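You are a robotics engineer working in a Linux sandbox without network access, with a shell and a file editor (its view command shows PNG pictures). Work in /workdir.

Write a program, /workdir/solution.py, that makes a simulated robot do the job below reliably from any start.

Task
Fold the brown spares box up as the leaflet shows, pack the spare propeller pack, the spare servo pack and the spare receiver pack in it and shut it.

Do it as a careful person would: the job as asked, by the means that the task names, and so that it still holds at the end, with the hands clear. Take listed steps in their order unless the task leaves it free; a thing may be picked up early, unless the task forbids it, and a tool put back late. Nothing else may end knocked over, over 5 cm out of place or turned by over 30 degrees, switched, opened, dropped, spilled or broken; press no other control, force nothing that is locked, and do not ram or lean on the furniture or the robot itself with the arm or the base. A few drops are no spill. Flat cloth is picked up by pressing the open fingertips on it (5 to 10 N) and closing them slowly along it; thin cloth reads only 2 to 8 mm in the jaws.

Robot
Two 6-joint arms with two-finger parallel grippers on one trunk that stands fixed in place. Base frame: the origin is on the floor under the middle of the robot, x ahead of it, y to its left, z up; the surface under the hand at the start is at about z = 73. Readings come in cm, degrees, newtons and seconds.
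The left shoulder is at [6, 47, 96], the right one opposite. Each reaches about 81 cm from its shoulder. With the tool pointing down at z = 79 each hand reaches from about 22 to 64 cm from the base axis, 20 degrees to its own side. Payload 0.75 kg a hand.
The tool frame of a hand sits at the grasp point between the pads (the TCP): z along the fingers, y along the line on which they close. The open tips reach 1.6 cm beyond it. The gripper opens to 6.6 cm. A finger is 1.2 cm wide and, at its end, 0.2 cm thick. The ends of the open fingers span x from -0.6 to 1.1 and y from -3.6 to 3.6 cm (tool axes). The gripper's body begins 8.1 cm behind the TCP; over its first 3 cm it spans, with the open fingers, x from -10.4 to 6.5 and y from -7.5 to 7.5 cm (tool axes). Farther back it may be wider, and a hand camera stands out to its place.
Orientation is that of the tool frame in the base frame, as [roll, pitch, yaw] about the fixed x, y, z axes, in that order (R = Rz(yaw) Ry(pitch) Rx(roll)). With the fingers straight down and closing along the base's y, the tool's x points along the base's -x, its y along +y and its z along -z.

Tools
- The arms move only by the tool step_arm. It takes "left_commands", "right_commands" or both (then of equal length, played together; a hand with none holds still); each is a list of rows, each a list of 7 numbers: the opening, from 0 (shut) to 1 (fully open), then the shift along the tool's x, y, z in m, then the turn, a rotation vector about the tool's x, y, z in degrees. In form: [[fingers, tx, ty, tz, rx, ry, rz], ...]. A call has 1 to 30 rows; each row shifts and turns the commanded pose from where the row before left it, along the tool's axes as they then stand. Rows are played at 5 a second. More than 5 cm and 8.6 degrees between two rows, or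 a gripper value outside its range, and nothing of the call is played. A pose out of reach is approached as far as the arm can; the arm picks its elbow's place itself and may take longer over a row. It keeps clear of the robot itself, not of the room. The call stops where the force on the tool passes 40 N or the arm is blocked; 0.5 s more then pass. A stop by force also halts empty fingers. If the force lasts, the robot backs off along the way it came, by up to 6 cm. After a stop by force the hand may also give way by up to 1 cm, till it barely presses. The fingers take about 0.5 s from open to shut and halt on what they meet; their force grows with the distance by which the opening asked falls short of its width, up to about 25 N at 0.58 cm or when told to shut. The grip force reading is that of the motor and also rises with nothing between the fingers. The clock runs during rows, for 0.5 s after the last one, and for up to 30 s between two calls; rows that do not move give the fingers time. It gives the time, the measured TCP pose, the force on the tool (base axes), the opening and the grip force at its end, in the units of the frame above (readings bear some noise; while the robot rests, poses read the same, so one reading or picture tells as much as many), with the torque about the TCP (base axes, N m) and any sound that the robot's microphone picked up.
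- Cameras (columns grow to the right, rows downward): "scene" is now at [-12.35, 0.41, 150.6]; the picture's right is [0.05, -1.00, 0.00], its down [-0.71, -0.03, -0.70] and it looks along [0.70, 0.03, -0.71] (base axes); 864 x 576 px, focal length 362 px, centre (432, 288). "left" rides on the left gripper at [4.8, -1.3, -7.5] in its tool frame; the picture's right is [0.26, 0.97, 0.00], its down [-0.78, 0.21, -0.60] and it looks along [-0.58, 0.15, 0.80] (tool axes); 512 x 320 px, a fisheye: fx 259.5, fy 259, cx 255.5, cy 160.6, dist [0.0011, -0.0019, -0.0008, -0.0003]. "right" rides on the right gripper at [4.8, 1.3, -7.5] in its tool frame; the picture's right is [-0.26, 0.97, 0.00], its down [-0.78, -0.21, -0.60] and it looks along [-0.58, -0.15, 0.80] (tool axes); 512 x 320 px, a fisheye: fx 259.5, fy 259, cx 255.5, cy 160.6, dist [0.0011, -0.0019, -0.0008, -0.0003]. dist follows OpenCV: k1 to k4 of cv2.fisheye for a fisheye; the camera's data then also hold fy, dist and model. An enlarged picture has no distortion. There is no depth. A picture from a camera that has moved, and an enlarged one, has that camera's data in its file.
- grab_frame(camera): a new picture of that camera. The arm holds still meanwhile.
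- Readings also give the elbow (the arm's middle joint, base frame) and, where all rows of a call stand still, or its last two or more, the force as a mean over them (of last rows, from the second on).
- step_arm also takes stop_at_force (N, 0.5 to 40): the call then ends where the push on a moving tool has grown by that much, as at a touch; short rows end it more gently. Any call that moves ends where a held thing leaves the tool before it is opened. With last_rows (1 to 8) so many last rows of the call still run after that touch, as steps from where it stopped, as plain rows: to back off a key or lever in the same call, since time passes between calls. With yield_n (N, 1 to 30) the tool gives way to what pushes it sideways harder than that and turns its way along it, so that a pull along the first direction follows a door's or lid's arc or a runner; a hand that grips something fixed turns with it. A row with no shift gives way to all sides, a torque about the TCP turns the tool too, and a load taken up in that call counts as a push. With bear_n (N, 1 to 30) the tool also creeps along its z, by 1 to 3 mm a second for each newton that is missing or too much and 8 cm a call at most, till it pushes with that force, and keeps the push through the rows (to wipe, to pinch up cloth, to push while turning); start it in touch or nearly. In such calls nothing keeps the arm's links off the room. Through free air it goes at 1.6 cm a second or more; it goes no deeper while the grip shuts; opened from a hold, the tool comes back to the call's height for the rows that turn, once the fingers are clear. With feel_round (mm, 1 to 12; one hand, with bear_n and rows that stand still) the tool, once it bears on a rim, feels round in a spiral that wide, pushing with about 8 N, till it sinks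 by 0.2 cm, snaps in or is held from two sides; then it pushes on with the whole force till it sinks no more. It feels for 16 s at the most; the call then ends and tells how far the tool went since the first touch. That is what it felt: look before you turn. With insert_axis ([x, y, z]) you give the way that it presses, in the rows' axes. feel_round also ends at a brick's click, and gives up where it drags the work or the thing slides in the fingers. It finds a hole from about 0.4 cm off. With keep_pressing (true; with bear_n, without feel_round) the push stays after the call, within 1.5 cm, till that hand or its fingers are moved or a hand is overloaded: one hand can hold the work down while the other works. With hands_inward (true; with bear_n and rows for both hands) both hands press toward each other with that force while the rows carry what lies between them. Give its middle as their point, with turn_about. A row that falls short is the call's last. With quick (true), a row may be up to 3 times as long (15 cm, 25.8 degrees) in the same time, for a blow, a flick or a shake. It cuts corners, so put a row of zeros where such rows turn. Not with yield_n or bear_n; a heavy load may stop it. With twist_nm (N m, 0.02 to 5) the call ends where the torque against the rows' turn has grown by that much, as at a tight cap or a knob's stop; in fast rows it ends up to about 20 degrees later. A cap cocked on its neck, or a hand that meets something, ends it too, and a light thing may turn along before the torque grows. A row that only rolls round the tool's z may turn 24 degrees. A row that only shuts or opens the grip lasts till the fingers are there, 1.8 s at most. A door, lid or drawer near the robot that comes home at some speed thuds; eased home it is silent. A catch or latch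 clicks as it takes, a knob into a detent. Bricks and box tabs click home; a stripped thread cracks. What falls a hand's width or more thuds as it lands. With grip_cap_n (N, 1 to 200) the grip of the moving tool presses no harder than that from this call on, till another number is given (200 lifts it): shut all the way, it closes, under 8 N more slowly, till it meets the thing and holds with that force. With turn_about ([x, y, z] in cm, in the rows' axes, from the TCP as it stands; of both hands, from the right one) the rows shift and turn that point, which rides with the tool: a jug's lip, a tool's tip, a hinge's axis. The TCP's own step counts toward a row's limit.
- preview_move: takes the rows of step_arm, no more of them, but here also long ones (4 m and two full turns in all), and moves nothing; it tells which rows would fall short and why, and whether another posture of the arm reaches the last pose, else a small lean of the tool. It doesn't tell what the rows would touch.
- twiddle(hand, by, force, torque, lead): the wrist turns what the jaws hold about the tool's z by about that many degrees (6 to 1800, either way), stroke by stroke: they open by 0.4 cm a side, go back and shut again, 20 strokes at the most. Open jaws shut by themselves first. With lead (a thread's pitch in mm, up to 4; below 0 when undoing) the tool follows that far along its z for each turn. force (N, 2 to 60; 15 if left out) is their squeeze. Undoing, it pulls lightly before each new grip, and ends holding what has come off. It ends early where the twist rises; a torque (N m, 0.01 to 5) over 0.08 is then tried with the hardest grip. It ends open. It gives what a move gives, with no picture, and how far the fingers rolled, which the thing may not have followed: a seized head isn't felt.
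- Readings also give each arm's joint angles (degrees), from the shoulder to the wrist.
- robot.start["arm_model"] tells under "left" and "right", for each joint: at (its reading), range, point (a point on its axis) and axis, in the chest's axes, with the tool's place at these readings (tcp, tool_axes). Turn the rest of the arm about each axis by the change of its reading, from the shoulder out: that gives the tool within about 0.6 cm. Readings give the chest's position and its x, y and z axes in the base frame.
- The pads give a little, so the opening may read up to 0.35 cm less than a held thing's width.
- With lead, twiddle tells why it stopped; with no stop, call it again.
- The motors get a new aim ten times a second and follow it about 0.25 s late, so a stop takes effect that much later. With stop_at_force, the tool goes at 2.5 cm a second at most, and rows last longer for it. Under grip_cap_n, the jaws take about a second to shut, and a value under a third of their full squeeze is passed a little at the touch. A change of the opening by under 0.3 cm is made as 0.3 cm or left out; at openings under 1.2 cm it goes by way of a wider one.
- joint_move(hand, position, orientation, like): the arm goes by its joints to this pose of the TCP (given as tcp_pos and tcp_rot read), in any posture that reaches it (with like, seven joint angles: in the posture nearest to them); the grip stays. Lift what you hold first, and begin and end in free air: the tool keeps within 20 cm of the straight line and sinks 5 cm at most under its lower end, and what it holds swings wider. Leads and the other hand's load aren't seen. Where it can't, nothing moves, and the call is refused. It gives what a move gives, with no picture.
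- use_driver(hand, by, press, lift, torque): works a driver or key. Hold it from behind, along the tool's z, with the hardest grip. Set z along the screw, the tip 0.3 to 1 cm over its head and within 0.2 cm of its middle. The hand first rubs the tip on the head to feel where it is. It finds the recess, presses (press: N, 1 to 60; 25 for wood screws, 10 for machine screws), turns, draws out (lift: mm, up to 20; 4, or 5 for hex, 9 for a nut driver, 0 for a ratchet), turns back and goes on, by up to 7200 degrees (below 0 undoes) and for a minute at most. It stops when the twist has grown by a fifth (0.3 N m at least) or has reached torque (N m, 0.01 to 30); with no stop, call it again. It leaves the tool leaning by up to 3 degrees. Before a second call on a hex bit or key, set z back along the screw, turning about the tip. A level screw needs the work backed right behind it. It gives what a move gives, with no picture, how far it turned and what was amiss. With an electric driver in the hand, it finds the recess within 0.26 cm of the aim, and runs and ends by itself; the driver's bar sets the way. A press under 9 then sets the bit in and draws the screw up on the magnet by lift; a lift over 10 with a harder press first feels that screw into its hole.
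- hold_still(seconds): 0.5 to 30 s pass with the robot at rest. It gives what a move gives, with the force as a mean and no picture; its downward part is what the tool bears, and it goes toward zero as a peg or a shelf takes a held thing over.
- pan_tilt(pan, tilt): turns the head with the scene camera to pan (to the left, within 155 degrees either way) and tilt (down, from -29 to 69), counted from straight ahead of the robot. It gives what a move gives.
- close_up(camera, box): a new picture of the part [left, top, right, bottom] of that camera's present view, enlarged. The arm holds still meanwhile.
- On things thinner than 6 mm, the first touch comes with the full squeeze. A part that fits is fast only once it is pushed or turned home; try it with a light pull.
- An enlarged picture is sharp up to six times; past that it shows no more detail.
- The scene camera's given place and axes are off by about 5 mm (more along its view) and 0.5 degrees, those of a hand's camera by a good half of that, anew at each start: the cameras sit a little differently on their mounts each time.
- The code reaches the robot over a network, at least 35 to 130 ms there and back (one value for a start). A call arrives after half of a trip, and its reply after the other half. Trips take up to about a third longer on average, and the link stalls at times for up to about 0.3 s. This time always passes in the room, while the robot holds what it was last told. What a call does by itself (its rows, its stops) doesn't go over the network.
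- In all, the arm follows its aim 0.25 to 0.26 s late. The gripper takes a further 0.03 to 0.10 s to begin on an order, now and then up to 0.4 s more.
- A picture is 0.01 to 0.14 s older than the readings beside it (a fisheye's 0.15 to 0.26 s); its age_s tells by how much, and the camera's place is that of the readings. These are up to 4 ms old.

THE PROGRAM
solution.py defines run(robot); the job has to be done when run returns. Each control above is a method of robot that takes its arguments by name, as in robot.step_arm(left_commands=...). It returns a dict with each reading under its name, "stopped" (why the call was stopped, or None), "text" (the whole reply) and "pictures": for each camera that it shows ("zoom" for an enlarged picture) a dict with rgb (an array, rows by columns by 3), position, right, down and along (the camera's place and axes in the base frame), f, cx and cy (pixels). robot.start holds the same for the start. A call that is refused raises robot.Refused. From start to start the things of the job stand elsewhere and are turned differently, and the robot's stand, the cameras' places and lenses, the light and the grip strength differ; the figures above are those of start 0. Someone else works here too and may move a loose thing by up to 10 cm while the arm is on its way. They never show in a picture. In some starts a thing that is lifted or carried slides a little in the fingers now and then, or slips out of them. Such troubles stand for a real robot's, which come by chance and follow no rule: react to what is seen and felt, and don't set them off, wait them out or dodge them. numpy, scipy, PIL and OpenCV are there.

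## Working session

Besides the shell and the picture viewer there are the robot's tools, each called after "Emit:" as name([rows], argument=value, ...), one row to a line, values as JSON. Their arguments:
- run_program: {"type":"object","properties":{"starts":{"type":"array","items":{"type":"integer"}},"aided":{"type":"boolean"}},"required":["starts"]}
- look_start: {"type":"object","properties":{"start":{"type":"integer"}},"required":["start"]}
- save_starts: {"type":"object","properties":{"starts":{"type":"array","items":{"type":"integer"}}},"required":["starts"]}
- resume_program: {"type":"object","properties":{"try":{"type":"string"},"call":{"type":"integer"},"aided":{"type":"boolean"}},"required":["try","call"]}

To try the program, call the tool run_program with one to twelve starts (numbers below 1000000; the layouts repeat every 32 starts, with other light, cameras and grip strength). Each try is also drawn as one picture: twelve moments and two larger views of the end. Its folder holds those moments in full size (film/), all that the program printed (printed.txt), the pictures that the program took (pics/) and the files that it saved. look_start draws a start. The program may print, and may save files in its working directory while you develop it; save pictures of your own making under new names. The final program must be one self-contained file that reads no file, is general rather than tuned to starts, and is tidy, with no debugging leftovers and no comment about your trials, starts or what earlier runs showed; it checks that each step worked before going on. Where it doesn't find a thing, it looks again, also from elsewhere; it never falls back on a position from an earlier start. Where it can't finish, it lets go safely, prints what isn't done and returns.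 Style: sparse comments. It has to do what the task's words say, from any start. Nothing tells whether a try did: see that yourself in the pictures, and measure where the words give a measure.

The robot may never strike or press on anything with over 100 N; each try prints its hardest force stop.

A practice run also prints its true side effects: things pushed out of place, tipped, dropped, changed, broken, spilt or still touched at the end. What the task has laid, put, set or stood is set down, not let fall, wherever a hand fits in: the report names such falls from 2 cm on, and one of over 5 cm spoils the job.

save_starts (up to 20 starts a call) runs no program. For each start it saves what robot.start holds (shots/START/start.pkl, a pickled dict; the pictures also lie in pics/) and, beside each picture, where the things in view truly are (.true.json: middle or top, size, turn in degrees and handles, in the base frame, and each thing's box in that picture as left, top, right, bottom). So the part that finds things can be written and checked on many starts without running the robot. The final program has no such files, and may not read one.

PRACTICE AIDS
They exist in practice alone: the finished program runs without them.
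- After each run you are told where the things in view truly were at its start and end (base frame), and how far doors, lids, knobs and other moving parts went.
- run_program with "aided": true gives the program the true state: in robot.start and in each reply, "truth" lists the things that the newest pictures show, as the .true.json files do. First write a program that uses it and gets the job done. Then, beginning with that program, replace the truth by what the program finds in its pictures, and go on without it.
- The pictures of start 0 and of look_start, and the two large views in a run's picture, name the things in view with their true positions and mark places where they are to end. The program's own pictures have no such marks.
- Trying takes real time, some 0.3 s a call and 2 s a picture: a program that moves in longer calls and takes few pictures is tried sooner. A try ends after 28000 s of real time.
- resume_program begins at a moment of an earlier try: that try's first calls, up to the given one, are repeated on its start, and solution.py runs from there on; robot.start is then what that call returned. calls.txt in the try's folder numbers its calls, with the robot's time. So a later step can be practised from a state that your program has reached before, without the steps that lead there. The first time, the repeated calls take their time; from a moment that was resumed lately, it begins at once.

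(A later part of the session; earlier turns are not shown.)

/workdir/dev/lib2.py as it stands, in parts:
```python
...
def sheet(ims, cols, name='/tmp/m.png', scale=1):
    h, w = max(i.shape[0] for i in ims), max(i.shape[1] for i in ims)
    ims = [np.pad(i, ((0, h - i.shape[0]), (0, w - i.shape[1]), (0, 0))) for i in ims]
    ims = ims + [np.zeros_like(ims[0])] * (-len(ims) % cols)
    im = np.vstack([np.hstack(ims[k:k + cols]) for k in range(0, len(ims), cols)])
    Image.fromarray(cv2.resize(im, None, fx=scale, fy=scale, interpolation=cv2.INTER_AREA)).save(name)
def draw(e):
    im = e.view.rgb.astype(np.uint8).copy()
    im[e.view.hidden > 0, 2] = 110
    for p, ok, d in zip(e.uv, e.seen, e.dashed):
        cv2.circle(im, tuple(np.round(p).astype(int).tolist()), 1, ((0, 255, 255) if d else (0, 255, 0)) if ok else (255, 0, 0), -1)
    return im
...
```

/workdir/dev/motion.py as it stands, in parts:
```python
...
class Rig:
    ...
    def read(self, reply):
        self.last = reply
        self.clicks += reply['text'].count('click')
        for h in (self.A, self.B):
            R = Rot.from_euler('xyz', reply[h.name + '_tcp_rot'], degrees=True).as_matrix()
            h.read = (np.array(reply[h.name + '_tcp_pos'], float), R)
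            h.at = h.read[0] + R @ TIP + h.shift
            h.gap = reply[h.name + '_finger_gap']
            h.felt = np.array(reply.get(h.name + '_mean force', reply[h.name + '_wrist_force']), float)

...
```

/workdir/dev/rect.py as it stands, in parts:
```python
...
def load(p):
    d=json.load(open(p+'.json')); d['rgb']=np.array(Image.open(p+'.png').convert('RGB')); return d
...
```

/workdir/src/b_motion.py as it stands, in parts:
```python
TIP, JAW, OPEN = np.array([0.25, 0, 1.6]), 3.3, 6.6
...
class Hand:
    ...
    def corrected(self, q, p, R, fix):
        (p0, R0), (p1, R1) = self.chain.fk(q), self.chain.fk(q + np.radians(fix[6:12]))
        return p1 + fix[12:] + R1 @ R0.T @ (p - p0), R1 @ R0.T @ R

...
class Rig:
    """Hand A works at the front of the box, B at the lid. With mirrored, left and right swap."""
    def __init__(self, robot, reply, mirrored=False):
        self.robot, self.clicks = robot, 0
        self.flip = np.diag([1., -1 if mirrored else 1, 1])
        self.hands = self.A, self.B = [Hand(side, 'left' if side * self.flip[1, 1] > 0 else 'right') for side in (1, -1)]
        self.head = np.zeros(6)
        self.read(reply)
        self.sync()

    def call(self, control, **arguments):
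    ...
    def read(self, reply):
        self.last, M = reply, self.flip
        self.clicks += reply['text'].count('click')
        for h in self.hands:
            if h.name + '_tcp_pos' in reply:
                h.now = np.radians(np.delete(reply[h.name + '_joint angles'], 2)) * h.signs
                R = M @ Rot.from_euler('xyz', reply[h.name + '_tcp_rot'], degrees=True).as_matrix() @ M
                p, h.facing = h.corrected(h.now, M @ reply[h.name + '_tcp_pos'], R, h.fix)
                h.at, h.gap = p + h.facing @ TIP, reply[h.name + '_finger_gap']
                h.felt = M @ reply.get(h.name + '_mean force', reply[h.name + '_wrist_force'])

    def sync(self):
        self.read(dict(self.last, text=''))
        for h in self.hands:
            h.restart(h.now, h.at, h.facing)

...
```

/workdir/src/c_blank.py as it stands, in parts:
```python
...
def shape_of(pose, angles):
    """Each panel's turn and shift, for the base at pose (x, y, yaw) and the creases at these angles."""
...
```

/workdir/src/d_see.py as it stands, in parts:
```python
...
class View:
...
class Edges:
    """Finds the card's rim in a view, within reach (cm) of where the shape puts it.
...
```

Emit:
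run_program(starts=[1,15,17], aided=true)

```text
start 1: the program ran to its end; ended at 331 s after 229 calls; force stops 0; side effects: spares box back is still touched; spares box right front ear is still touched; picture: runs/062_start1/film.png
truly, at the start (base frame, cm): brown spares box middle [43.8, 7.8, 73.1], turned -174.0 degrees; spare propeller pack middle [42.7, -34.8, 73.9], turned -165.0 degrees; brown spares box inside top [43.8, 7.6, 73.3], turned -174.0 degrees; spare servo pack middle [37.0, 32.9, 74.0], turned 39.0 degrees; spare receiver pack middle [47.3, 41.4, 74.0], turned 45.0 degrees; brown spares box inner wall middle [42.1, 24.6, 73.1], turned to 0.0 degrees (shut 90.0, open 0.0); brown spares box wall top middle [42.4, 22.0, 73.1], turned to -0.0 degrees (shut 90.0, open 0.0); brown spares box front wall middle [42.6, 19.3, 73.1], turned to -0.0 degrees (shut 90.0, open 0.0); brown spares box left front ear middle [53.6, 20.6, 73.1], turned to -0.0 degrees (shut 90.0, open 0.0); brown spares box right front ear middle [31.7, 18.4, 73.1], turned to -0.0 degrees (shut 90.0, open 0.0); brown spares box right back ear middle [34.0, -4.7, 73.1], turned to 0.0 degrees (shut 90.0, open 0.0); brown spares box left side middle [54.8, 8.9, 73.1], turned to 0.0 degrees (shut 90.0, open 0.0); brown spares box right side middle [32.8, 6.7, 73.1], turned to 0.0 degrees (shut 90.0, open 0.0); brown spares box right lid wing middle [36.1, -15.9, 73.1], turned to 0.0 degrees (shut 90.0, open 0.0); brown spares box back wall middle [44.9, -3.7, 73.1], turned to -0.0 degrees (shut 90.0, open 0.0); brown spares box lid middle [46.0, -14.6, 73.1], turned to 0.0 degrees (shut 90.0, open 0.0)
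truly, at the end (base frame, cm): brown spares box middle [36.9, 2.7, 73.1], turned -178.0 degrees; spare propeller pack middle [50.1, -37.0, 73.9], turned -165.0 degrees; brown spares box inside top [36.9, 2.5, 73.3], turned -178.0 degrees; spare servo pack middle [37.0, 32.9, 74.0], turned 39.0 degrees; spare receiver pack middle [47.3, 41.4, 74.0], turned 45.0 degrees; brown spares box back wall middle [37.2, -8.9, 73.1], turned to -0.0 degrees (shut 90.0, open 0.0); brown spares box right front ear middle [26.2, 13.5, 75.6], turned to -38.5 degrees (shut 90.0, open 0.0); brown spares box left back ear middle [46.6, -8.4, 75.5], turned to -13.2 degrees (shut 90.0, open 0.0); brown spares box lid middle [37.5, -19.9, 73.1], turned to 0.0 degrees (shut 90.0, open 0.0); brown spares box right back ear middle [27.1, -8.6, 75.6], turned to -37.0 degrees (shut 90.0, open 0.0); brown spares box front wall middle [36.5, 14.2, 73.2], turned to 0.1 degrees (shut 90.0, open 0.0); brown spares box wall top middle [36.4, 16.9, 73.2], turned to -0.0 degrees (shut 90.0, open 0.0); brown spares box inner wall middle [36.4, 19.5, 73.2], turned to -0.0 degrees (shut 90.0, open 0.0); brown spares box right side middle [28.3, 2.4, 75.5], turned to 92.7 degrees (shut 90.0, open 0.0); brown spares box left lid wing middle [47.6, -19.9, 73.2], turned to 0.6 degrees (shut 90.0, open 0.0); brown spares box right lid wing middle [27.5, -20.5, 73.2], turned to 0.3 degrees (shut 90.0, open 0.0)
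truly, parts that move: brown spares box inner wall turns from 90 (shut) to 0 (open) degrees: 0 at the start, 0 to 0 on the way, -0 at the end; brown spares box wall top turns from 90 (shut) to 0 (open) degrees: -0 at the start, -0 to -0 on the way, -0 at the end; brown spares box front wall turns from 90 (shut) to 0 (open) degrees: -0 at the start, -0 to 0.2 on the way, 0.1 at the end; brown spares box left front ear turns from 90 (shut) to 0 (open) degrees: -0 at the start, -28.6 to -0 on the way, -13.2 at the end; brown spares box right front ear turns from 90 (shut) to 0 (open) degrees: -0 at the start, -71.8 to -0 on the way, -38.5 at the end; brown spares box right back ear turns from 90 (shut) to 0 (open) degrees: 0 at the start, -66.9 to 0.1 on the way, -37 at the end; brown spares box left side turns from 90 (shut) to 0 (open) degrees: 0 at the start, 0 to 147.2 on the way, 86.5 at the end; brown spares box right side turns from 90 (shut) to 0 (open) degrees: 0 at the start, 0 to 158.8 on the way, 92.7 at the end
 7 look 44.0,6.9,186 e[0.2 -0.9 -0.5] q0.95 
 67 look 43.9,7.8,186 e[0.1 0 -0.5] q0.95 
cal True [-0.8 0.7 -0.5 3.4 0.6 0.5] [0.1 -0.2 -0.1 -0.8 1 2.5]
table 23.5 46.5 -42.5 61.0 ['[37 33 39]', '[48 42 47]', '[43 -35 15]']
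 77 grip propeller 3.81 [-1.7 -0.1 1.7] 
 79 set 3.81 [-4.1 -0.5 6] [-0.2 0 -0.1] 
== parked @83
 92 look 43.2,6.1,182 e[0.1 0 0.3] q0.96 
 106 lift -0.08 [3.4 13.1 13.6 13 23.1 13 31.2 13] 28.72 [-21 4.8 0.7] [12 -0.8 20] rs=31
 110 look 43.6,6.3,181 e[0.1 -0 -0.5] q0.97 rs=11
 127 pressed 6.44 2.47 [6.3 2.3] 7 [0.1 0.1 0.2] [-14 7 30] rs=132
 131 look 43.9,6.4,181 e[0.1 -0 -0.1] q0.80 rs=77 rfe=-0 rbe=-0(-3)
 152 pressed 6.27 2.50 [5.4 1.3] 14 [1 1.2 1.2] [-3.7 -1.5 22] rs=159 rfe=-72 rbe=-67
 156 look 44.0,6.4,180 e[0.1 0 0.2] q0.70 rs=94(-2) rfe=-39 rbe=-37(-2)
== 0 fold_side @156
 165 look 38.0,2.9,179 e[0 0 -0.5] q0.78 
 178 lift -0.07 [10.1 12.9 20 12.9 30 13] 22.60 [20 1.6 -1] [-13 0.6 18] ls=30
 182 look 37.7,3.0,181 e[0 0.1 0.2] q0.78 ls=10
 206 pressed 6.46 2.32 [6 1.8] 14 [0.4 0.4 0.5] [8 -1 23] ls=147 lfe=-29 lbe=-29
 210 look 37.5,3.2,183 e[0 0.1 -0.5] q0.79 ls=87 lfe=-13 lbe=-13(-32)
== 1 fold_side @210
 219 look 36.8,2.5,181 e[0.1 0 -0.5] q0.72 
STUCK fold_front_ear the left arm is at the end of a joint

start 15: the program crashed; ended at 16 s after 13 calls; force stops 0; side effects: none; picture: runs/062_start15/film.png
truly, at the start (base frame, cm): brown spares box middle [41.1, 14.0, 73.1], turned -172.0 degrees; spare propeller pack middle [50.9, -26.5, 73.9], turned -162.0 degrees; brown spares box inside top [41.2, 13.8, 73.3], turned -172.0 degrees; spare servo pack middle [56.9, 33.7, 74.0], turned 95.0 degrees; spare receiver pack middle [44.8, 43.8, 74.0], turned 141.0 degrees; brown spares box right back ear middle [31.8, 1.1, 73.1], turned to 0.0 degrees (shut 90.0, open 0.0); brown spares box right lid wing middle [34.3, -10.0, 73.1], turned to 0.0 degrees (shut 90.0, open 0.0); brown spares box right side middle [30.2, 12.4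, 73.1], turned to 0.0 degrees (shut 90.0, open 0.0); brown spares box back wall middle [42.7, 2.5, 73.1], turned to -0.0 degrees (shut 90.0, open 0.0); brown spares box lid middle [44.2, -8.4, 73.1], turned to 0.0 degrees (shut 90.0, open 0.0); brown spares box inner wall middle [38.8, 30.7, 73.1], turned to 0.0 degrees (shut 90.0, open 0.0); brown spares box wall top middle [39.2, 28.0, 73.1], turned to -0.0 degrees (shut 90.0, open 0.0); brown spares box right front ear middle [28.6, 24.1, 73.1], turned to -0.0 degrees (shut 90.0, open 0.0); brown spares box front wall middle [39.6, 25.4, 73.1], turned to -0.0 degrees (shut 90.0, open 0.0); brown spares box lid flap middle [45.7, -18.8, 73.1], turned to 0.0 degrees (shut 90.0, open 0.0); brown spares box left back ear middle [53.6, 4.1, 73.1], turned to 0.0 degrees (shut 90.0, open 0.0)
truly, at the end (base frame, cm): brown spares box middle [41.1, 14.0, 73.1], turned -172.0 degrees; spare propeller pack middle [50.9, -26.5, 73.9], turned -162.0 degrees; brown spares box inside top [41.2, 13.8, 73.3], turned -172.0 degrees; spare servo pack middle [56.9, 33.7, 74.0], turned 95.0 degrees; spare receiver pack middle [44.8, 43.8, 74.0], turned 141.0 degrees; brown spares box right front ear middle [28.6, 24.1, 73.1], turned to -0.0 degrees (shut 90.0, open 0.0); brown spares box inner wall middle [38.8, 30.7, 73.1], turned to 0.0 degrees (shut 90.0, open 0.0); brown spares box wall top middle [39.2, 28.0, 73.1], turned to -0.0 degrees (shut 90.0, open 0.0); brown spares box front wall middle [39.6, 25.4, 73.1], turned to -0.0 degrees (shut 90.0, open 0.0); brown spares box right side middle [30.2, 12.4, 73.1], turned to 0.0 degrees (shut 90.0, open 0.0); brown spares box left front ear middle [50.4, 27.1, 73.1], turned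 to -0.0 degrees (shut 90.0, open 0.0); brown spares box lid flap middle [45.7, -18.8, 73.1], turned to 0.0 degrees (shut 90.0, open 0.0); brown spares box right lid wing middle [34.3, -10.0, 73.1], turned to 0.0 degrees (shut 90.0, open 0.0)
truly, parts that move: brown spares box right back ear turns from 90 (shut) to 0 (open) degrees: 0 at the start, 0 to 0 on the way, 0 at the end; brown spares box right lid wing turns from 90 (shut) to 0 (open) degrees: 0 at the start, 0 to 0 on the way, 0 at the end; brown spares box right side turns from 90 (shut) to 0 (open) degrees: 0 at the start, 0 to 0 on the way, 0 at the end; brown spares box back wall turns from 90 (shut) to 0 (open) degrees: -0 at the start, -0 to -0 on the way, -0 at the end; brown spares box lid turns from 90 (shut) to 0 (open) degrees: 0 at the start, 0 to 0 on the way, 0 at the end; brown spares box inner wall turns from 90 (shut) to 0 (open) degrees: 0 at the start, 0 to 0 on the way, 0 at the end; brown spares box wall top turns from 90 (shut) to 0 (open) degrees: -0 at the start, -0 to -0 on the way, -0 at the end; brown spares box right front ear turns from 90 (shut) to 0 (open) degrees: -0 at the start, -0 to -0 on the way, -0 at the end
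 13 look 41.0,14.5,188 e[-0.1 0.5 -0.3] q0.40 
Traceback (most recent call last):
  File "solution.py", line 1555, in run
    steps_from(prepare(robot), 0)
               ~~~~~~~^^^^^^^
  File "solution.py", line 1530, in prepare
    job.survey()
    ~~~~~~~~~~^^
  File "solution.py", line 747, in survey
    self.look()
    ~~~~~~~~~^^
  File "solution.py", line 1474, in look
    _look(self, *hands, scans=scans)
    ~~~~~^^^^^^^^^^^^^^^^^^^^^^^^^^^
  File "solution.py", line 725, in look
    raise Stuck('the box is not to be seen')
<run_path>.Stuck: the box is not to be seen

start 17: the program ran to its end; ended at 564 s after 368 calls; force stops 1, the hardest at 42 N; side effects: spares box is still touched; spares box inner is still touched; picture: runs/062_start17/film.png
truly, at the start (base frame, cm): brown spares box middle [34.9, -1.7, 73.1], turned -172.0 degrees; spare propeller pack middle [54.8, -49.2, 73.9], turned -14.0 degrees; brown spares box inside top [34.9, -1.9, 73.3], turned -172.0 degrees; spare servo pack middle [27.7, 23.3, 74.0], turned -120.0 degrees; spare receiver pack middle [50.0, 26.5, 74.0], turned -169.0 degrees; brown spares box back wall middle [36.4, -13.1, 73.1], turned to -0.0 degrees (shut 90.0, open 0.0); brown spares box right back ear middle [25.5, -14.5, 73.1], turned to 0.0 degrees (shut 90.0, open 0.0); brown spares box lid middle [37.8, -24.0, 73.1], turned to 0.0 degrees (shut 90.0, open 0.0); brown spares box right lid wing middle [27.9, -25.7, 73.1], turned to 0.0 degrees (shut 90.0, open 0.0); brown spares box right side middle [23.9, -3.2, 73.1], turned to 0.0 degrees (shut 90.0, open 0.0); brown spares box left back ear middle [47.3, -11.6, 73.1], turned to 0.0 degrees (shut 90.0, open 0.0); brown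 spares box wall top middle [33.0, 12.4, 73.1], turned to -0.0 degrees (shut 90.0, open 0.0); brown spares box front wall middle [33.3, 9.7, 73.1], turned to -0.0 degrees (shut 90.0, open 0.0); brown spares box inner wall middle [32.6, 15.0, 73.1], turned to 0.0 degrees (shut 90.0, open 0.0); brown spares box left lid wing middle [47.8, -23.0, 73.1], turned to 0.0 degrees (shut 90.0, open 0.0); brown spares box left side middle [45.8, -0.3, 73.1], turned to 0.0 degrees (shut 90.0, open 0.0)
truly, at the end (base frame, cm): brown spares box middle [38.0, 3.2, 73.1], turned -179.0 degrees; spare propeller pack middle [54.8, -49.2, 73.9], turned -14.0 degrees; brown spares box inside top [38.0, 3.1, 73.3], turned -179.0 degrees; spare servo pack middle [28.3, 27.2, 74.0], turned 0.0 degrees; spare receiver pack middle [50.0, 26.5, 74.0], turned -169.0 degrees; brown spares box wall top middle [37.9, 11.9, 77.9], turned to 83.1 degrees (shut 90.0, open 0.0); brown spares box inner wall middle [37.9, 9.3, 77.7], turned to 11.5 degrees (shut 90.0, open 0.0); brown spares box front wall middle [37.9, 12.3, 75.5], turned to 91.5 degrees (shut 90.0, open 0.0); brown spares box back wall middle [38.2, -8.3, 73.2], turned to 0.1 degrees (shut 90.0, open 0.0); brown spares box left front ear middle [43.9, 11.0, 75.5], turned to 114.2 degrees (shut 90.0, open 0.0); brown spares box right front ear middle [31.7, 10.3, 75.4], turned to 124.6 degrees (shut 90.0, open 0.0); brown spares box right back ear middle [29.6, -8.3, 75.5], turned to 0.7 degrees (shut 90.0, open 0.0); brown spares box right side middle [29.4, 3.1, 75.5], turned to 91.6 degrees (shut 90.0, open 0.0); brown spares box left side middle [46.6, 3.4, 75.5], turned to 90.7 degrees (shut 90.0, open 0.0); brown spares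 box left back ear middle [48.3, -7.6, 75.5], turned to -34.4 degrees (shut 90.0, open 0.0); brown spares box lid middle [38.3, -19.3, 73.2], turned to -0.2 degrees (shut 90.0, open 0.0)
truly, parts that move: brown spares box back wall turns from 90 (shut) to 0 (open) degrees: -0 at the start, -0 to 3 on the way, 0.1 at the end; brown spares box right back ear turns from 90 (shut) to 0 (open) degrees: 0 at the start, 0 to 0.7 on the way, 0.7 at the end; brown spares box lid turns from 90 (shut) to 0 (open) degrees: 0 at the start, -0.3 to 0.4 on the way, -0.2 at the end; brown spares box right lid wing turns from 90 (shut) to 0 (open) degrees: 0 at the start, 0 to 0.3 on the way, 0.3 at the end; brown spares box right side turns from 90 (shut) to 0 (open) degrees: 0 at the start, 0 to 129.6 on the way, 91.6 at the end; brown spares box left back ear turns from 90 (shut) to 0 (open) degrees: 0 at the start, -65.7 to 0.3 on the way, -34.4 at the end; brown spares box wall top turns from 90 (shut) to 0 (open) degrees: -0 at the start, -0 to 83.1 on the way, 83.1 at the end; brown spares box front wall turns from 90 (shut) to 0 (open) degrees: -0 at the start, -0 to 91.5 on the way, 91.5 at the end
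parked @81
 90 look 42.7,2.3,182 e[-0.2 -0.1 0.7] q0.94 
 99 look 43.8,3.0,180 e[-0.2 -0 0.3] q0.94 
 113 lift 0.07 [5.2 13.3 15.3 13.2 23.5 13 29.9 13] 28.52 [-22 6 1.3] [11 -3.9 19] rs=31
 117 look 44.2,3.0,179 e[-0.3 -0 0.3] q0.95 rs=11(+2)
 134 pressed 6.45 2.39 [6.4 2.3] 7 [0.1 0.1 0.1] [-11 4.7 29] rs=127
 138 look 44.8,3.0,178 e[-0.3 0 0] q0.77 rs=75 rfe=0 rbe=0(-2)
 149 pressed 6.52 2.74 [6.4 2.7] 4 [0 0 0] [-18 14 29] rs=130
 153 look 45.0,3.2,178 e[-0.2 0 0.7] q0.78 rs=76 rfe=0 rbe=0(-2)
 164 pressed 6.58 2.73 [6.5 2.7] 4 [0.1 0 0] [-16 10 29] rs=130
 168 look 45.1,3.4,177 e[-0.3 -0.1 0.5] q0.76 rs=77 rfe=0 rbe=0
== 0 fold_side @168
 177 look 38.4,2.6,178 e[-0.2 -0.1 0.5] q0.74 
 186 look 37.3,2.5,179 e[-0.3 -0.1 0.3] q0.74 
 191 look 37.4,2.6,179 e[-0.2 -0 0.2] q0.69 
 200 lift 0.11 [10.2 13.4 21.4 13.5 27.7 13.4 25.9 8.1] 24.23 [4 -5 -1.7] [-9 0.1 18] ls=8
 204 look 38.4,2.4,178 e[-0.3 -0.1 0.2] q0.78 ls=8
 228 pressed 6.71 2.70 [6.6 2.6] 14 [0.1 0.1 0.1] [10 -0.8 25] ls=130
 232 look 38.3,2.8,180 e[-0.2 -0.1 0.4] q0.80 ls=77 lfe=-0 lbe=0(-45)
 253 pressed 6.66 2.82 [6.6 2.6] 14 [0.1 0.1 0.2] [13 -2.6 27] ls=131
 257 look 38.1,3.2,182 e[-0.3 -0 -0.1] q0.80 ls=78 lfe=-0 lbe=0(-45)
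 278 pressed 6.41 2.51 [5.7 1.5] 14 [0.8 1 1] [12 -3.7 21] ls=158 lfe=-70 lbe=-66
 282 look 38.0,3.5,183 e[-0.3 -0 0.7] q0.81 ls=92 lfe=-36 lbe=-34(-10)
== 1 fold_side @282
 287 look 38.1,3.4,183 e[-0.2 -0.1 0.6] q0.78 lbe=-34
 291 look 36.9,2.3,181 e[-0.3 -0.1 0] q0.74 
 302 ear 0.18 [2.1 -4.4 3.6] rs=90 rfe=160
 306 look 37.0,2.5,181 e[-0.3 -0.1 0.3] q0.77 rfe=92
== 2 fold_front_ear @307
 319 ear 0.18 [-7 6 3] lfe=160
 323 look 37.1,2.8,182 e[-0.3 -0 0.5] q0.79 lfe=92
== 3 fold_front_ear @324
 329 look 37.1,2.8,181 e[-0.3 -0 0.5] q0.77 ls=91(-2) lbe=-34(+3)
 335 front lift -0.04 -19.19 3.89 [-0.2 10 1.6] top=35 iw=16
 339 look 37.4,3.0,181 e[-0.2 -0 0.3] q0.79 ls=91 top=12(-12) iw=2(+14)
== 4 lift_front @339
 344 look 37.3,3.0,181 e[-0.3 -0 0.3] q0.80 iw=2(+17) lbe=-34
 350 scoop 0.22 0.18 [2.9 -3.4 -0] fw=18 top=27 iw=10
 353 raised 0.18 [-3.5 8 -1.6] rs=70 fw=86 top=12 iw=0
 357 look 37.4,3.1,181 e[-0.3 -0 0.4] q0.81 rs=70 fw=44(-3) top=15(+7) iw=3(-3)
== 5 raise_front @357
  >>367 stopped in row 9 (left hand): the force on the tool passed its limit at 42 N (the readings are from after the 
STUCK roll_front stopped in row 9 (left hand): the force on the tool passed its limit at 42 N (the readings are from after the stop); the commanded pose is now the measured one
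```

```bash
cd /workdir; cat >> dev/lib2.py <<'P'
def looks(run):
    out = []
    with open(glob.glob(f'/workdir/runs/{run}*/looks.pkl')[0], 'rb') as f:
        while True:
            try: out.append(pickle.load(f))
            except EOFError: return out
def views_of(L):
    vs = []
    for v in L['views']:
        rig = Rig(None, v['reply'], L['flip'][1, 1] < 0)
        rig.head, rig.A.fix, rig.B.fix = L['fix']; rig.sync()
        vs.append(View(rig, v['picture'], v['hand'] and rig.hands[v['hand'] < 0]))
    return vs
P
cat > /tmp/t9.py <<'P'
exec(open('/workdir/dev/lib2.py').read())
L = looks('062_start15')[-1]; v = views_of(L)[0]
e = Edges(shape_of(L['pose'], {}), v, .25)
print(len(e.seen), e.seen.sum()); print(v.rgb[300,400], v.rgb[520,100], v.rgb[60,100])
sheet([v.rgb.astype(np.uint8), draw(e)], 2)
P
python3 /tmp/t9.py
```

```text
Traceback (most recent call last):
  File "/tmp/t9.py", line 2, in <module>
    L = looks('062_start15')[-1]; v = views_of(L)[0]
                                      ~~~~~~~~^^^
  File "<string>", line 35, in views_of
  File "/workdir/src/b_motion.py", line 119, in __init__
    self.sync()
    ~~~~~~~~~^^
  File "/workdir/src/b_motion.py", line 143, in sync
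    h.restart(h.now, h.at, h.facing)
              ^^^^^
AttributeError: 'Hand' object has no attribute 'now'
```

View /tmp/m.png

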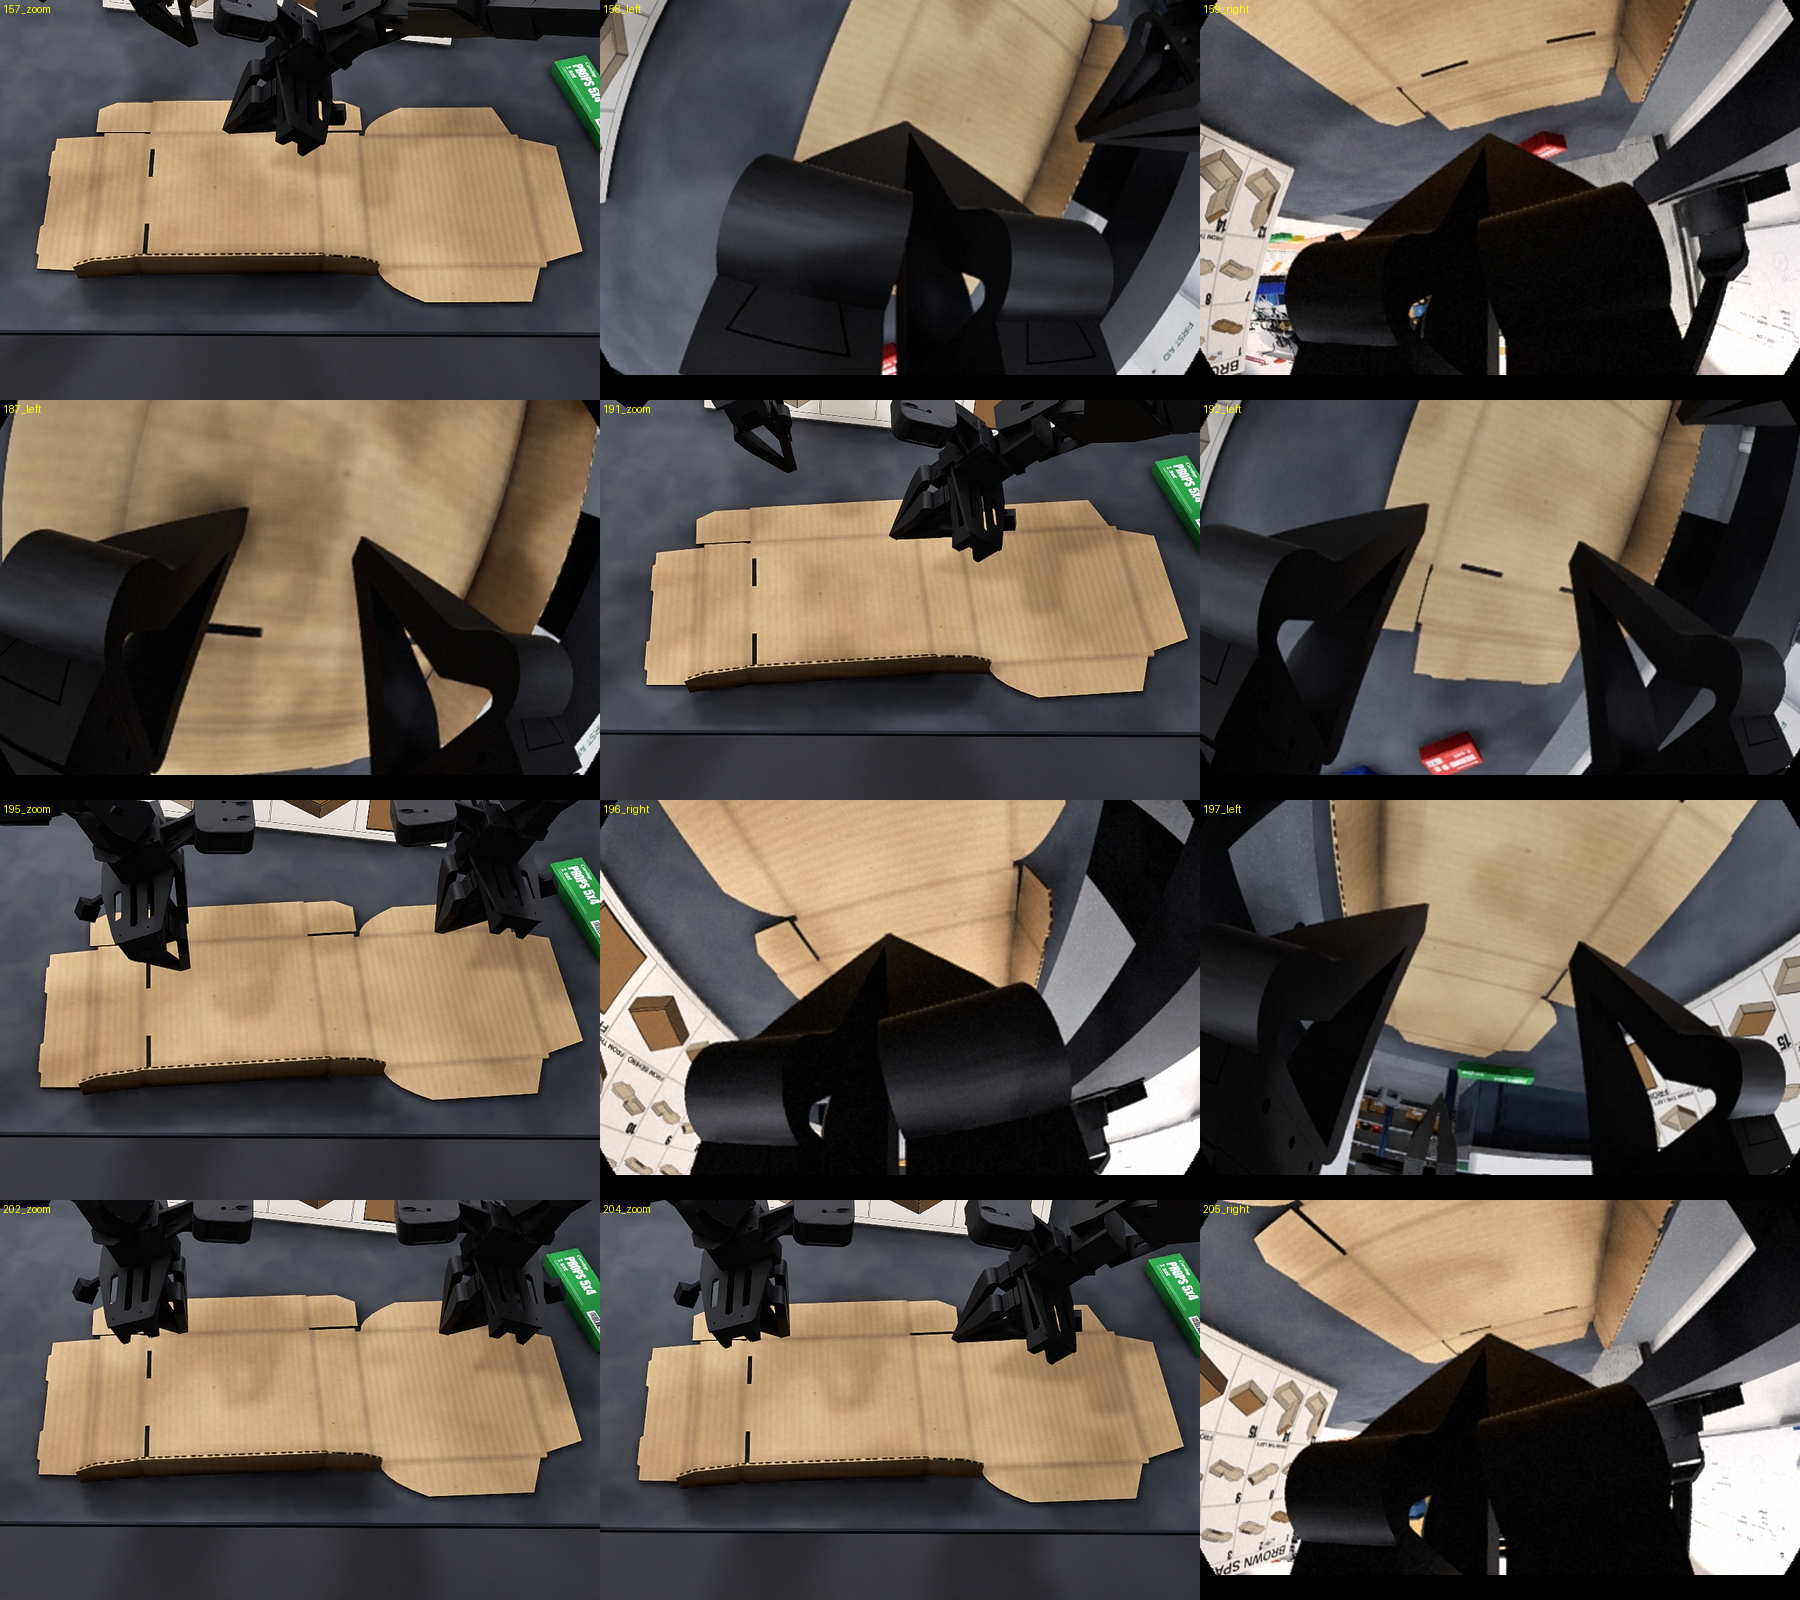

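```bash
cd /workdir; cat > dev/sub.py <<'P'
def sub(f, a, b, n=1):
    f = '/workdir/' + f
    s = open(f).read(); assert a in s, (f, a); open(f, 'w').write(s.replace(a, b, n))
def between(f, a, b, new):
    f = '/workdir/' + f
    s = open(f).read(); i = s.index(a); j = s.index(b, i + 1) if b else len(s); open(f, 'w').write(s[:i] + new + s[j:])
P
python3 - <<'P'
exec(open('/workdir/dev/sub.py').read())
sub('src/b_motion.py', """        self.last, M = reply, self.flip
        self.clicks += reply['text'].count('click')
        for h in self.hands:
            if h.name + '_tcp_pos' in reply:
                h.now = np.radians(np.delete(reply[h.name + '_joint angles'], 2)) * h.signs
                R = M @ Rot.from_euler('xyz', reply[h.name + '_tcp_rot'], degrees=True).as_matrix() @ M
                p, h.facing = h.corrected(h.now, M @ reply[h.name + '_tcp_pos'], R, h.fix)
                h.at, h.gap = p + h.facing @ TIP, reply[h.name + '_finger_gap']
                h.felt = M @ reply.get(h.name + '_mean force', reply[h.name + '_wrist_force'])

    def sync(self):
        self.read(dict(self.last, text=''))
""", """        self.last, M = reply, self.flip
        for h in self.hands:
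            h.now = np.radians(np.delete(reply[h.name + '_joint angles'], 2)) * h.signs
            R = M @ Rot.from_euler('xyz', reply[h.name + '_tcp_rot'], degrees=True).as_matrix() @ M
            p, h.facing = h.corrected(h.now, M @ reply[h.name + '_tcp_pos'], R, h.fix)
            h.at, h.gap = p + h.facing @ TIP, reply[h.name + '_finger_gap']
            h.felt = M @ reply.get(h.name + '_mean force', reply[h.name + '_wrist_force'])

    def sync(self):
        self.read(self.last)
""")
sub('src/b_motion.py', """        self.read(reply)
        return reply
""", """        self.clicks += reply['text'].count('click')
        if 'left_tcp_pos' in reply:
            self.read(reply)
        return reply
""")
sub('src/b_motion.py', """        self.read(reply)
        self.sync()
""", """        self.last = reply
        self.sync()
""")
sub('src/b_motion.py', """        self.head = np.zeros(6)
        self.last = reply
""", """        self.head, self.last = np.zeros(6), reply
""")
P
cat > /tmp/t9.py <<'P'
exec(open('/workdir/dev/lib2.py').read())
L = looks('062_start15')[-1]; print(L['views'][0]['reply'].keys())
s=pickle.load(open('shots/15/start.pkl','rb')); rig=Rig(None,s); v=View(rig,L['views'][0]['picture']); v.hidden[:]=0
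e = Edges(shape_of(L['pose'], {}), v, .25)
print(len(e.seen), e.seen.sum()); print(v.rgb[300,400], v.rgb[520,100], v.rgb[60,100])
sheet([v.rgb.astype(np.uint8), draw(e)], 2)
P
python3 /tmp/t9.py; grep -c . runs/062_start15/calls.txt; python3 -c "
import pickle;s=pickle.load(open('/workdir/shots/1/start.pkl','rb'));print(s.keys())"
```

```text
dict_keys(['stopped', 'text', '3.53 times; it has an f, cx and cy of its own'])
291 131
[228. 198. 141.] [72. 69. 66.] [39. 37. 31.]
13
dict_keys(['stopped', 'text', 'time_s', 'left_tcp_pos', 'left_tcp_rot', 'left_wrist_force', 'left_moment', 'left_finger_gap', 'left_gripper_force', 'left_joint angles', 'left_elbow', 'right_tcp_pos', 'right_tcp_rot', 'right_wrist_force', 'right_moment', 'right_finger_gap', 'right_gripper_force', 'right_joint angles', 'right_elbow', 'chest position', 'chest axes', 'head pan, tilt', 'pictures', 'arm_model'])
```

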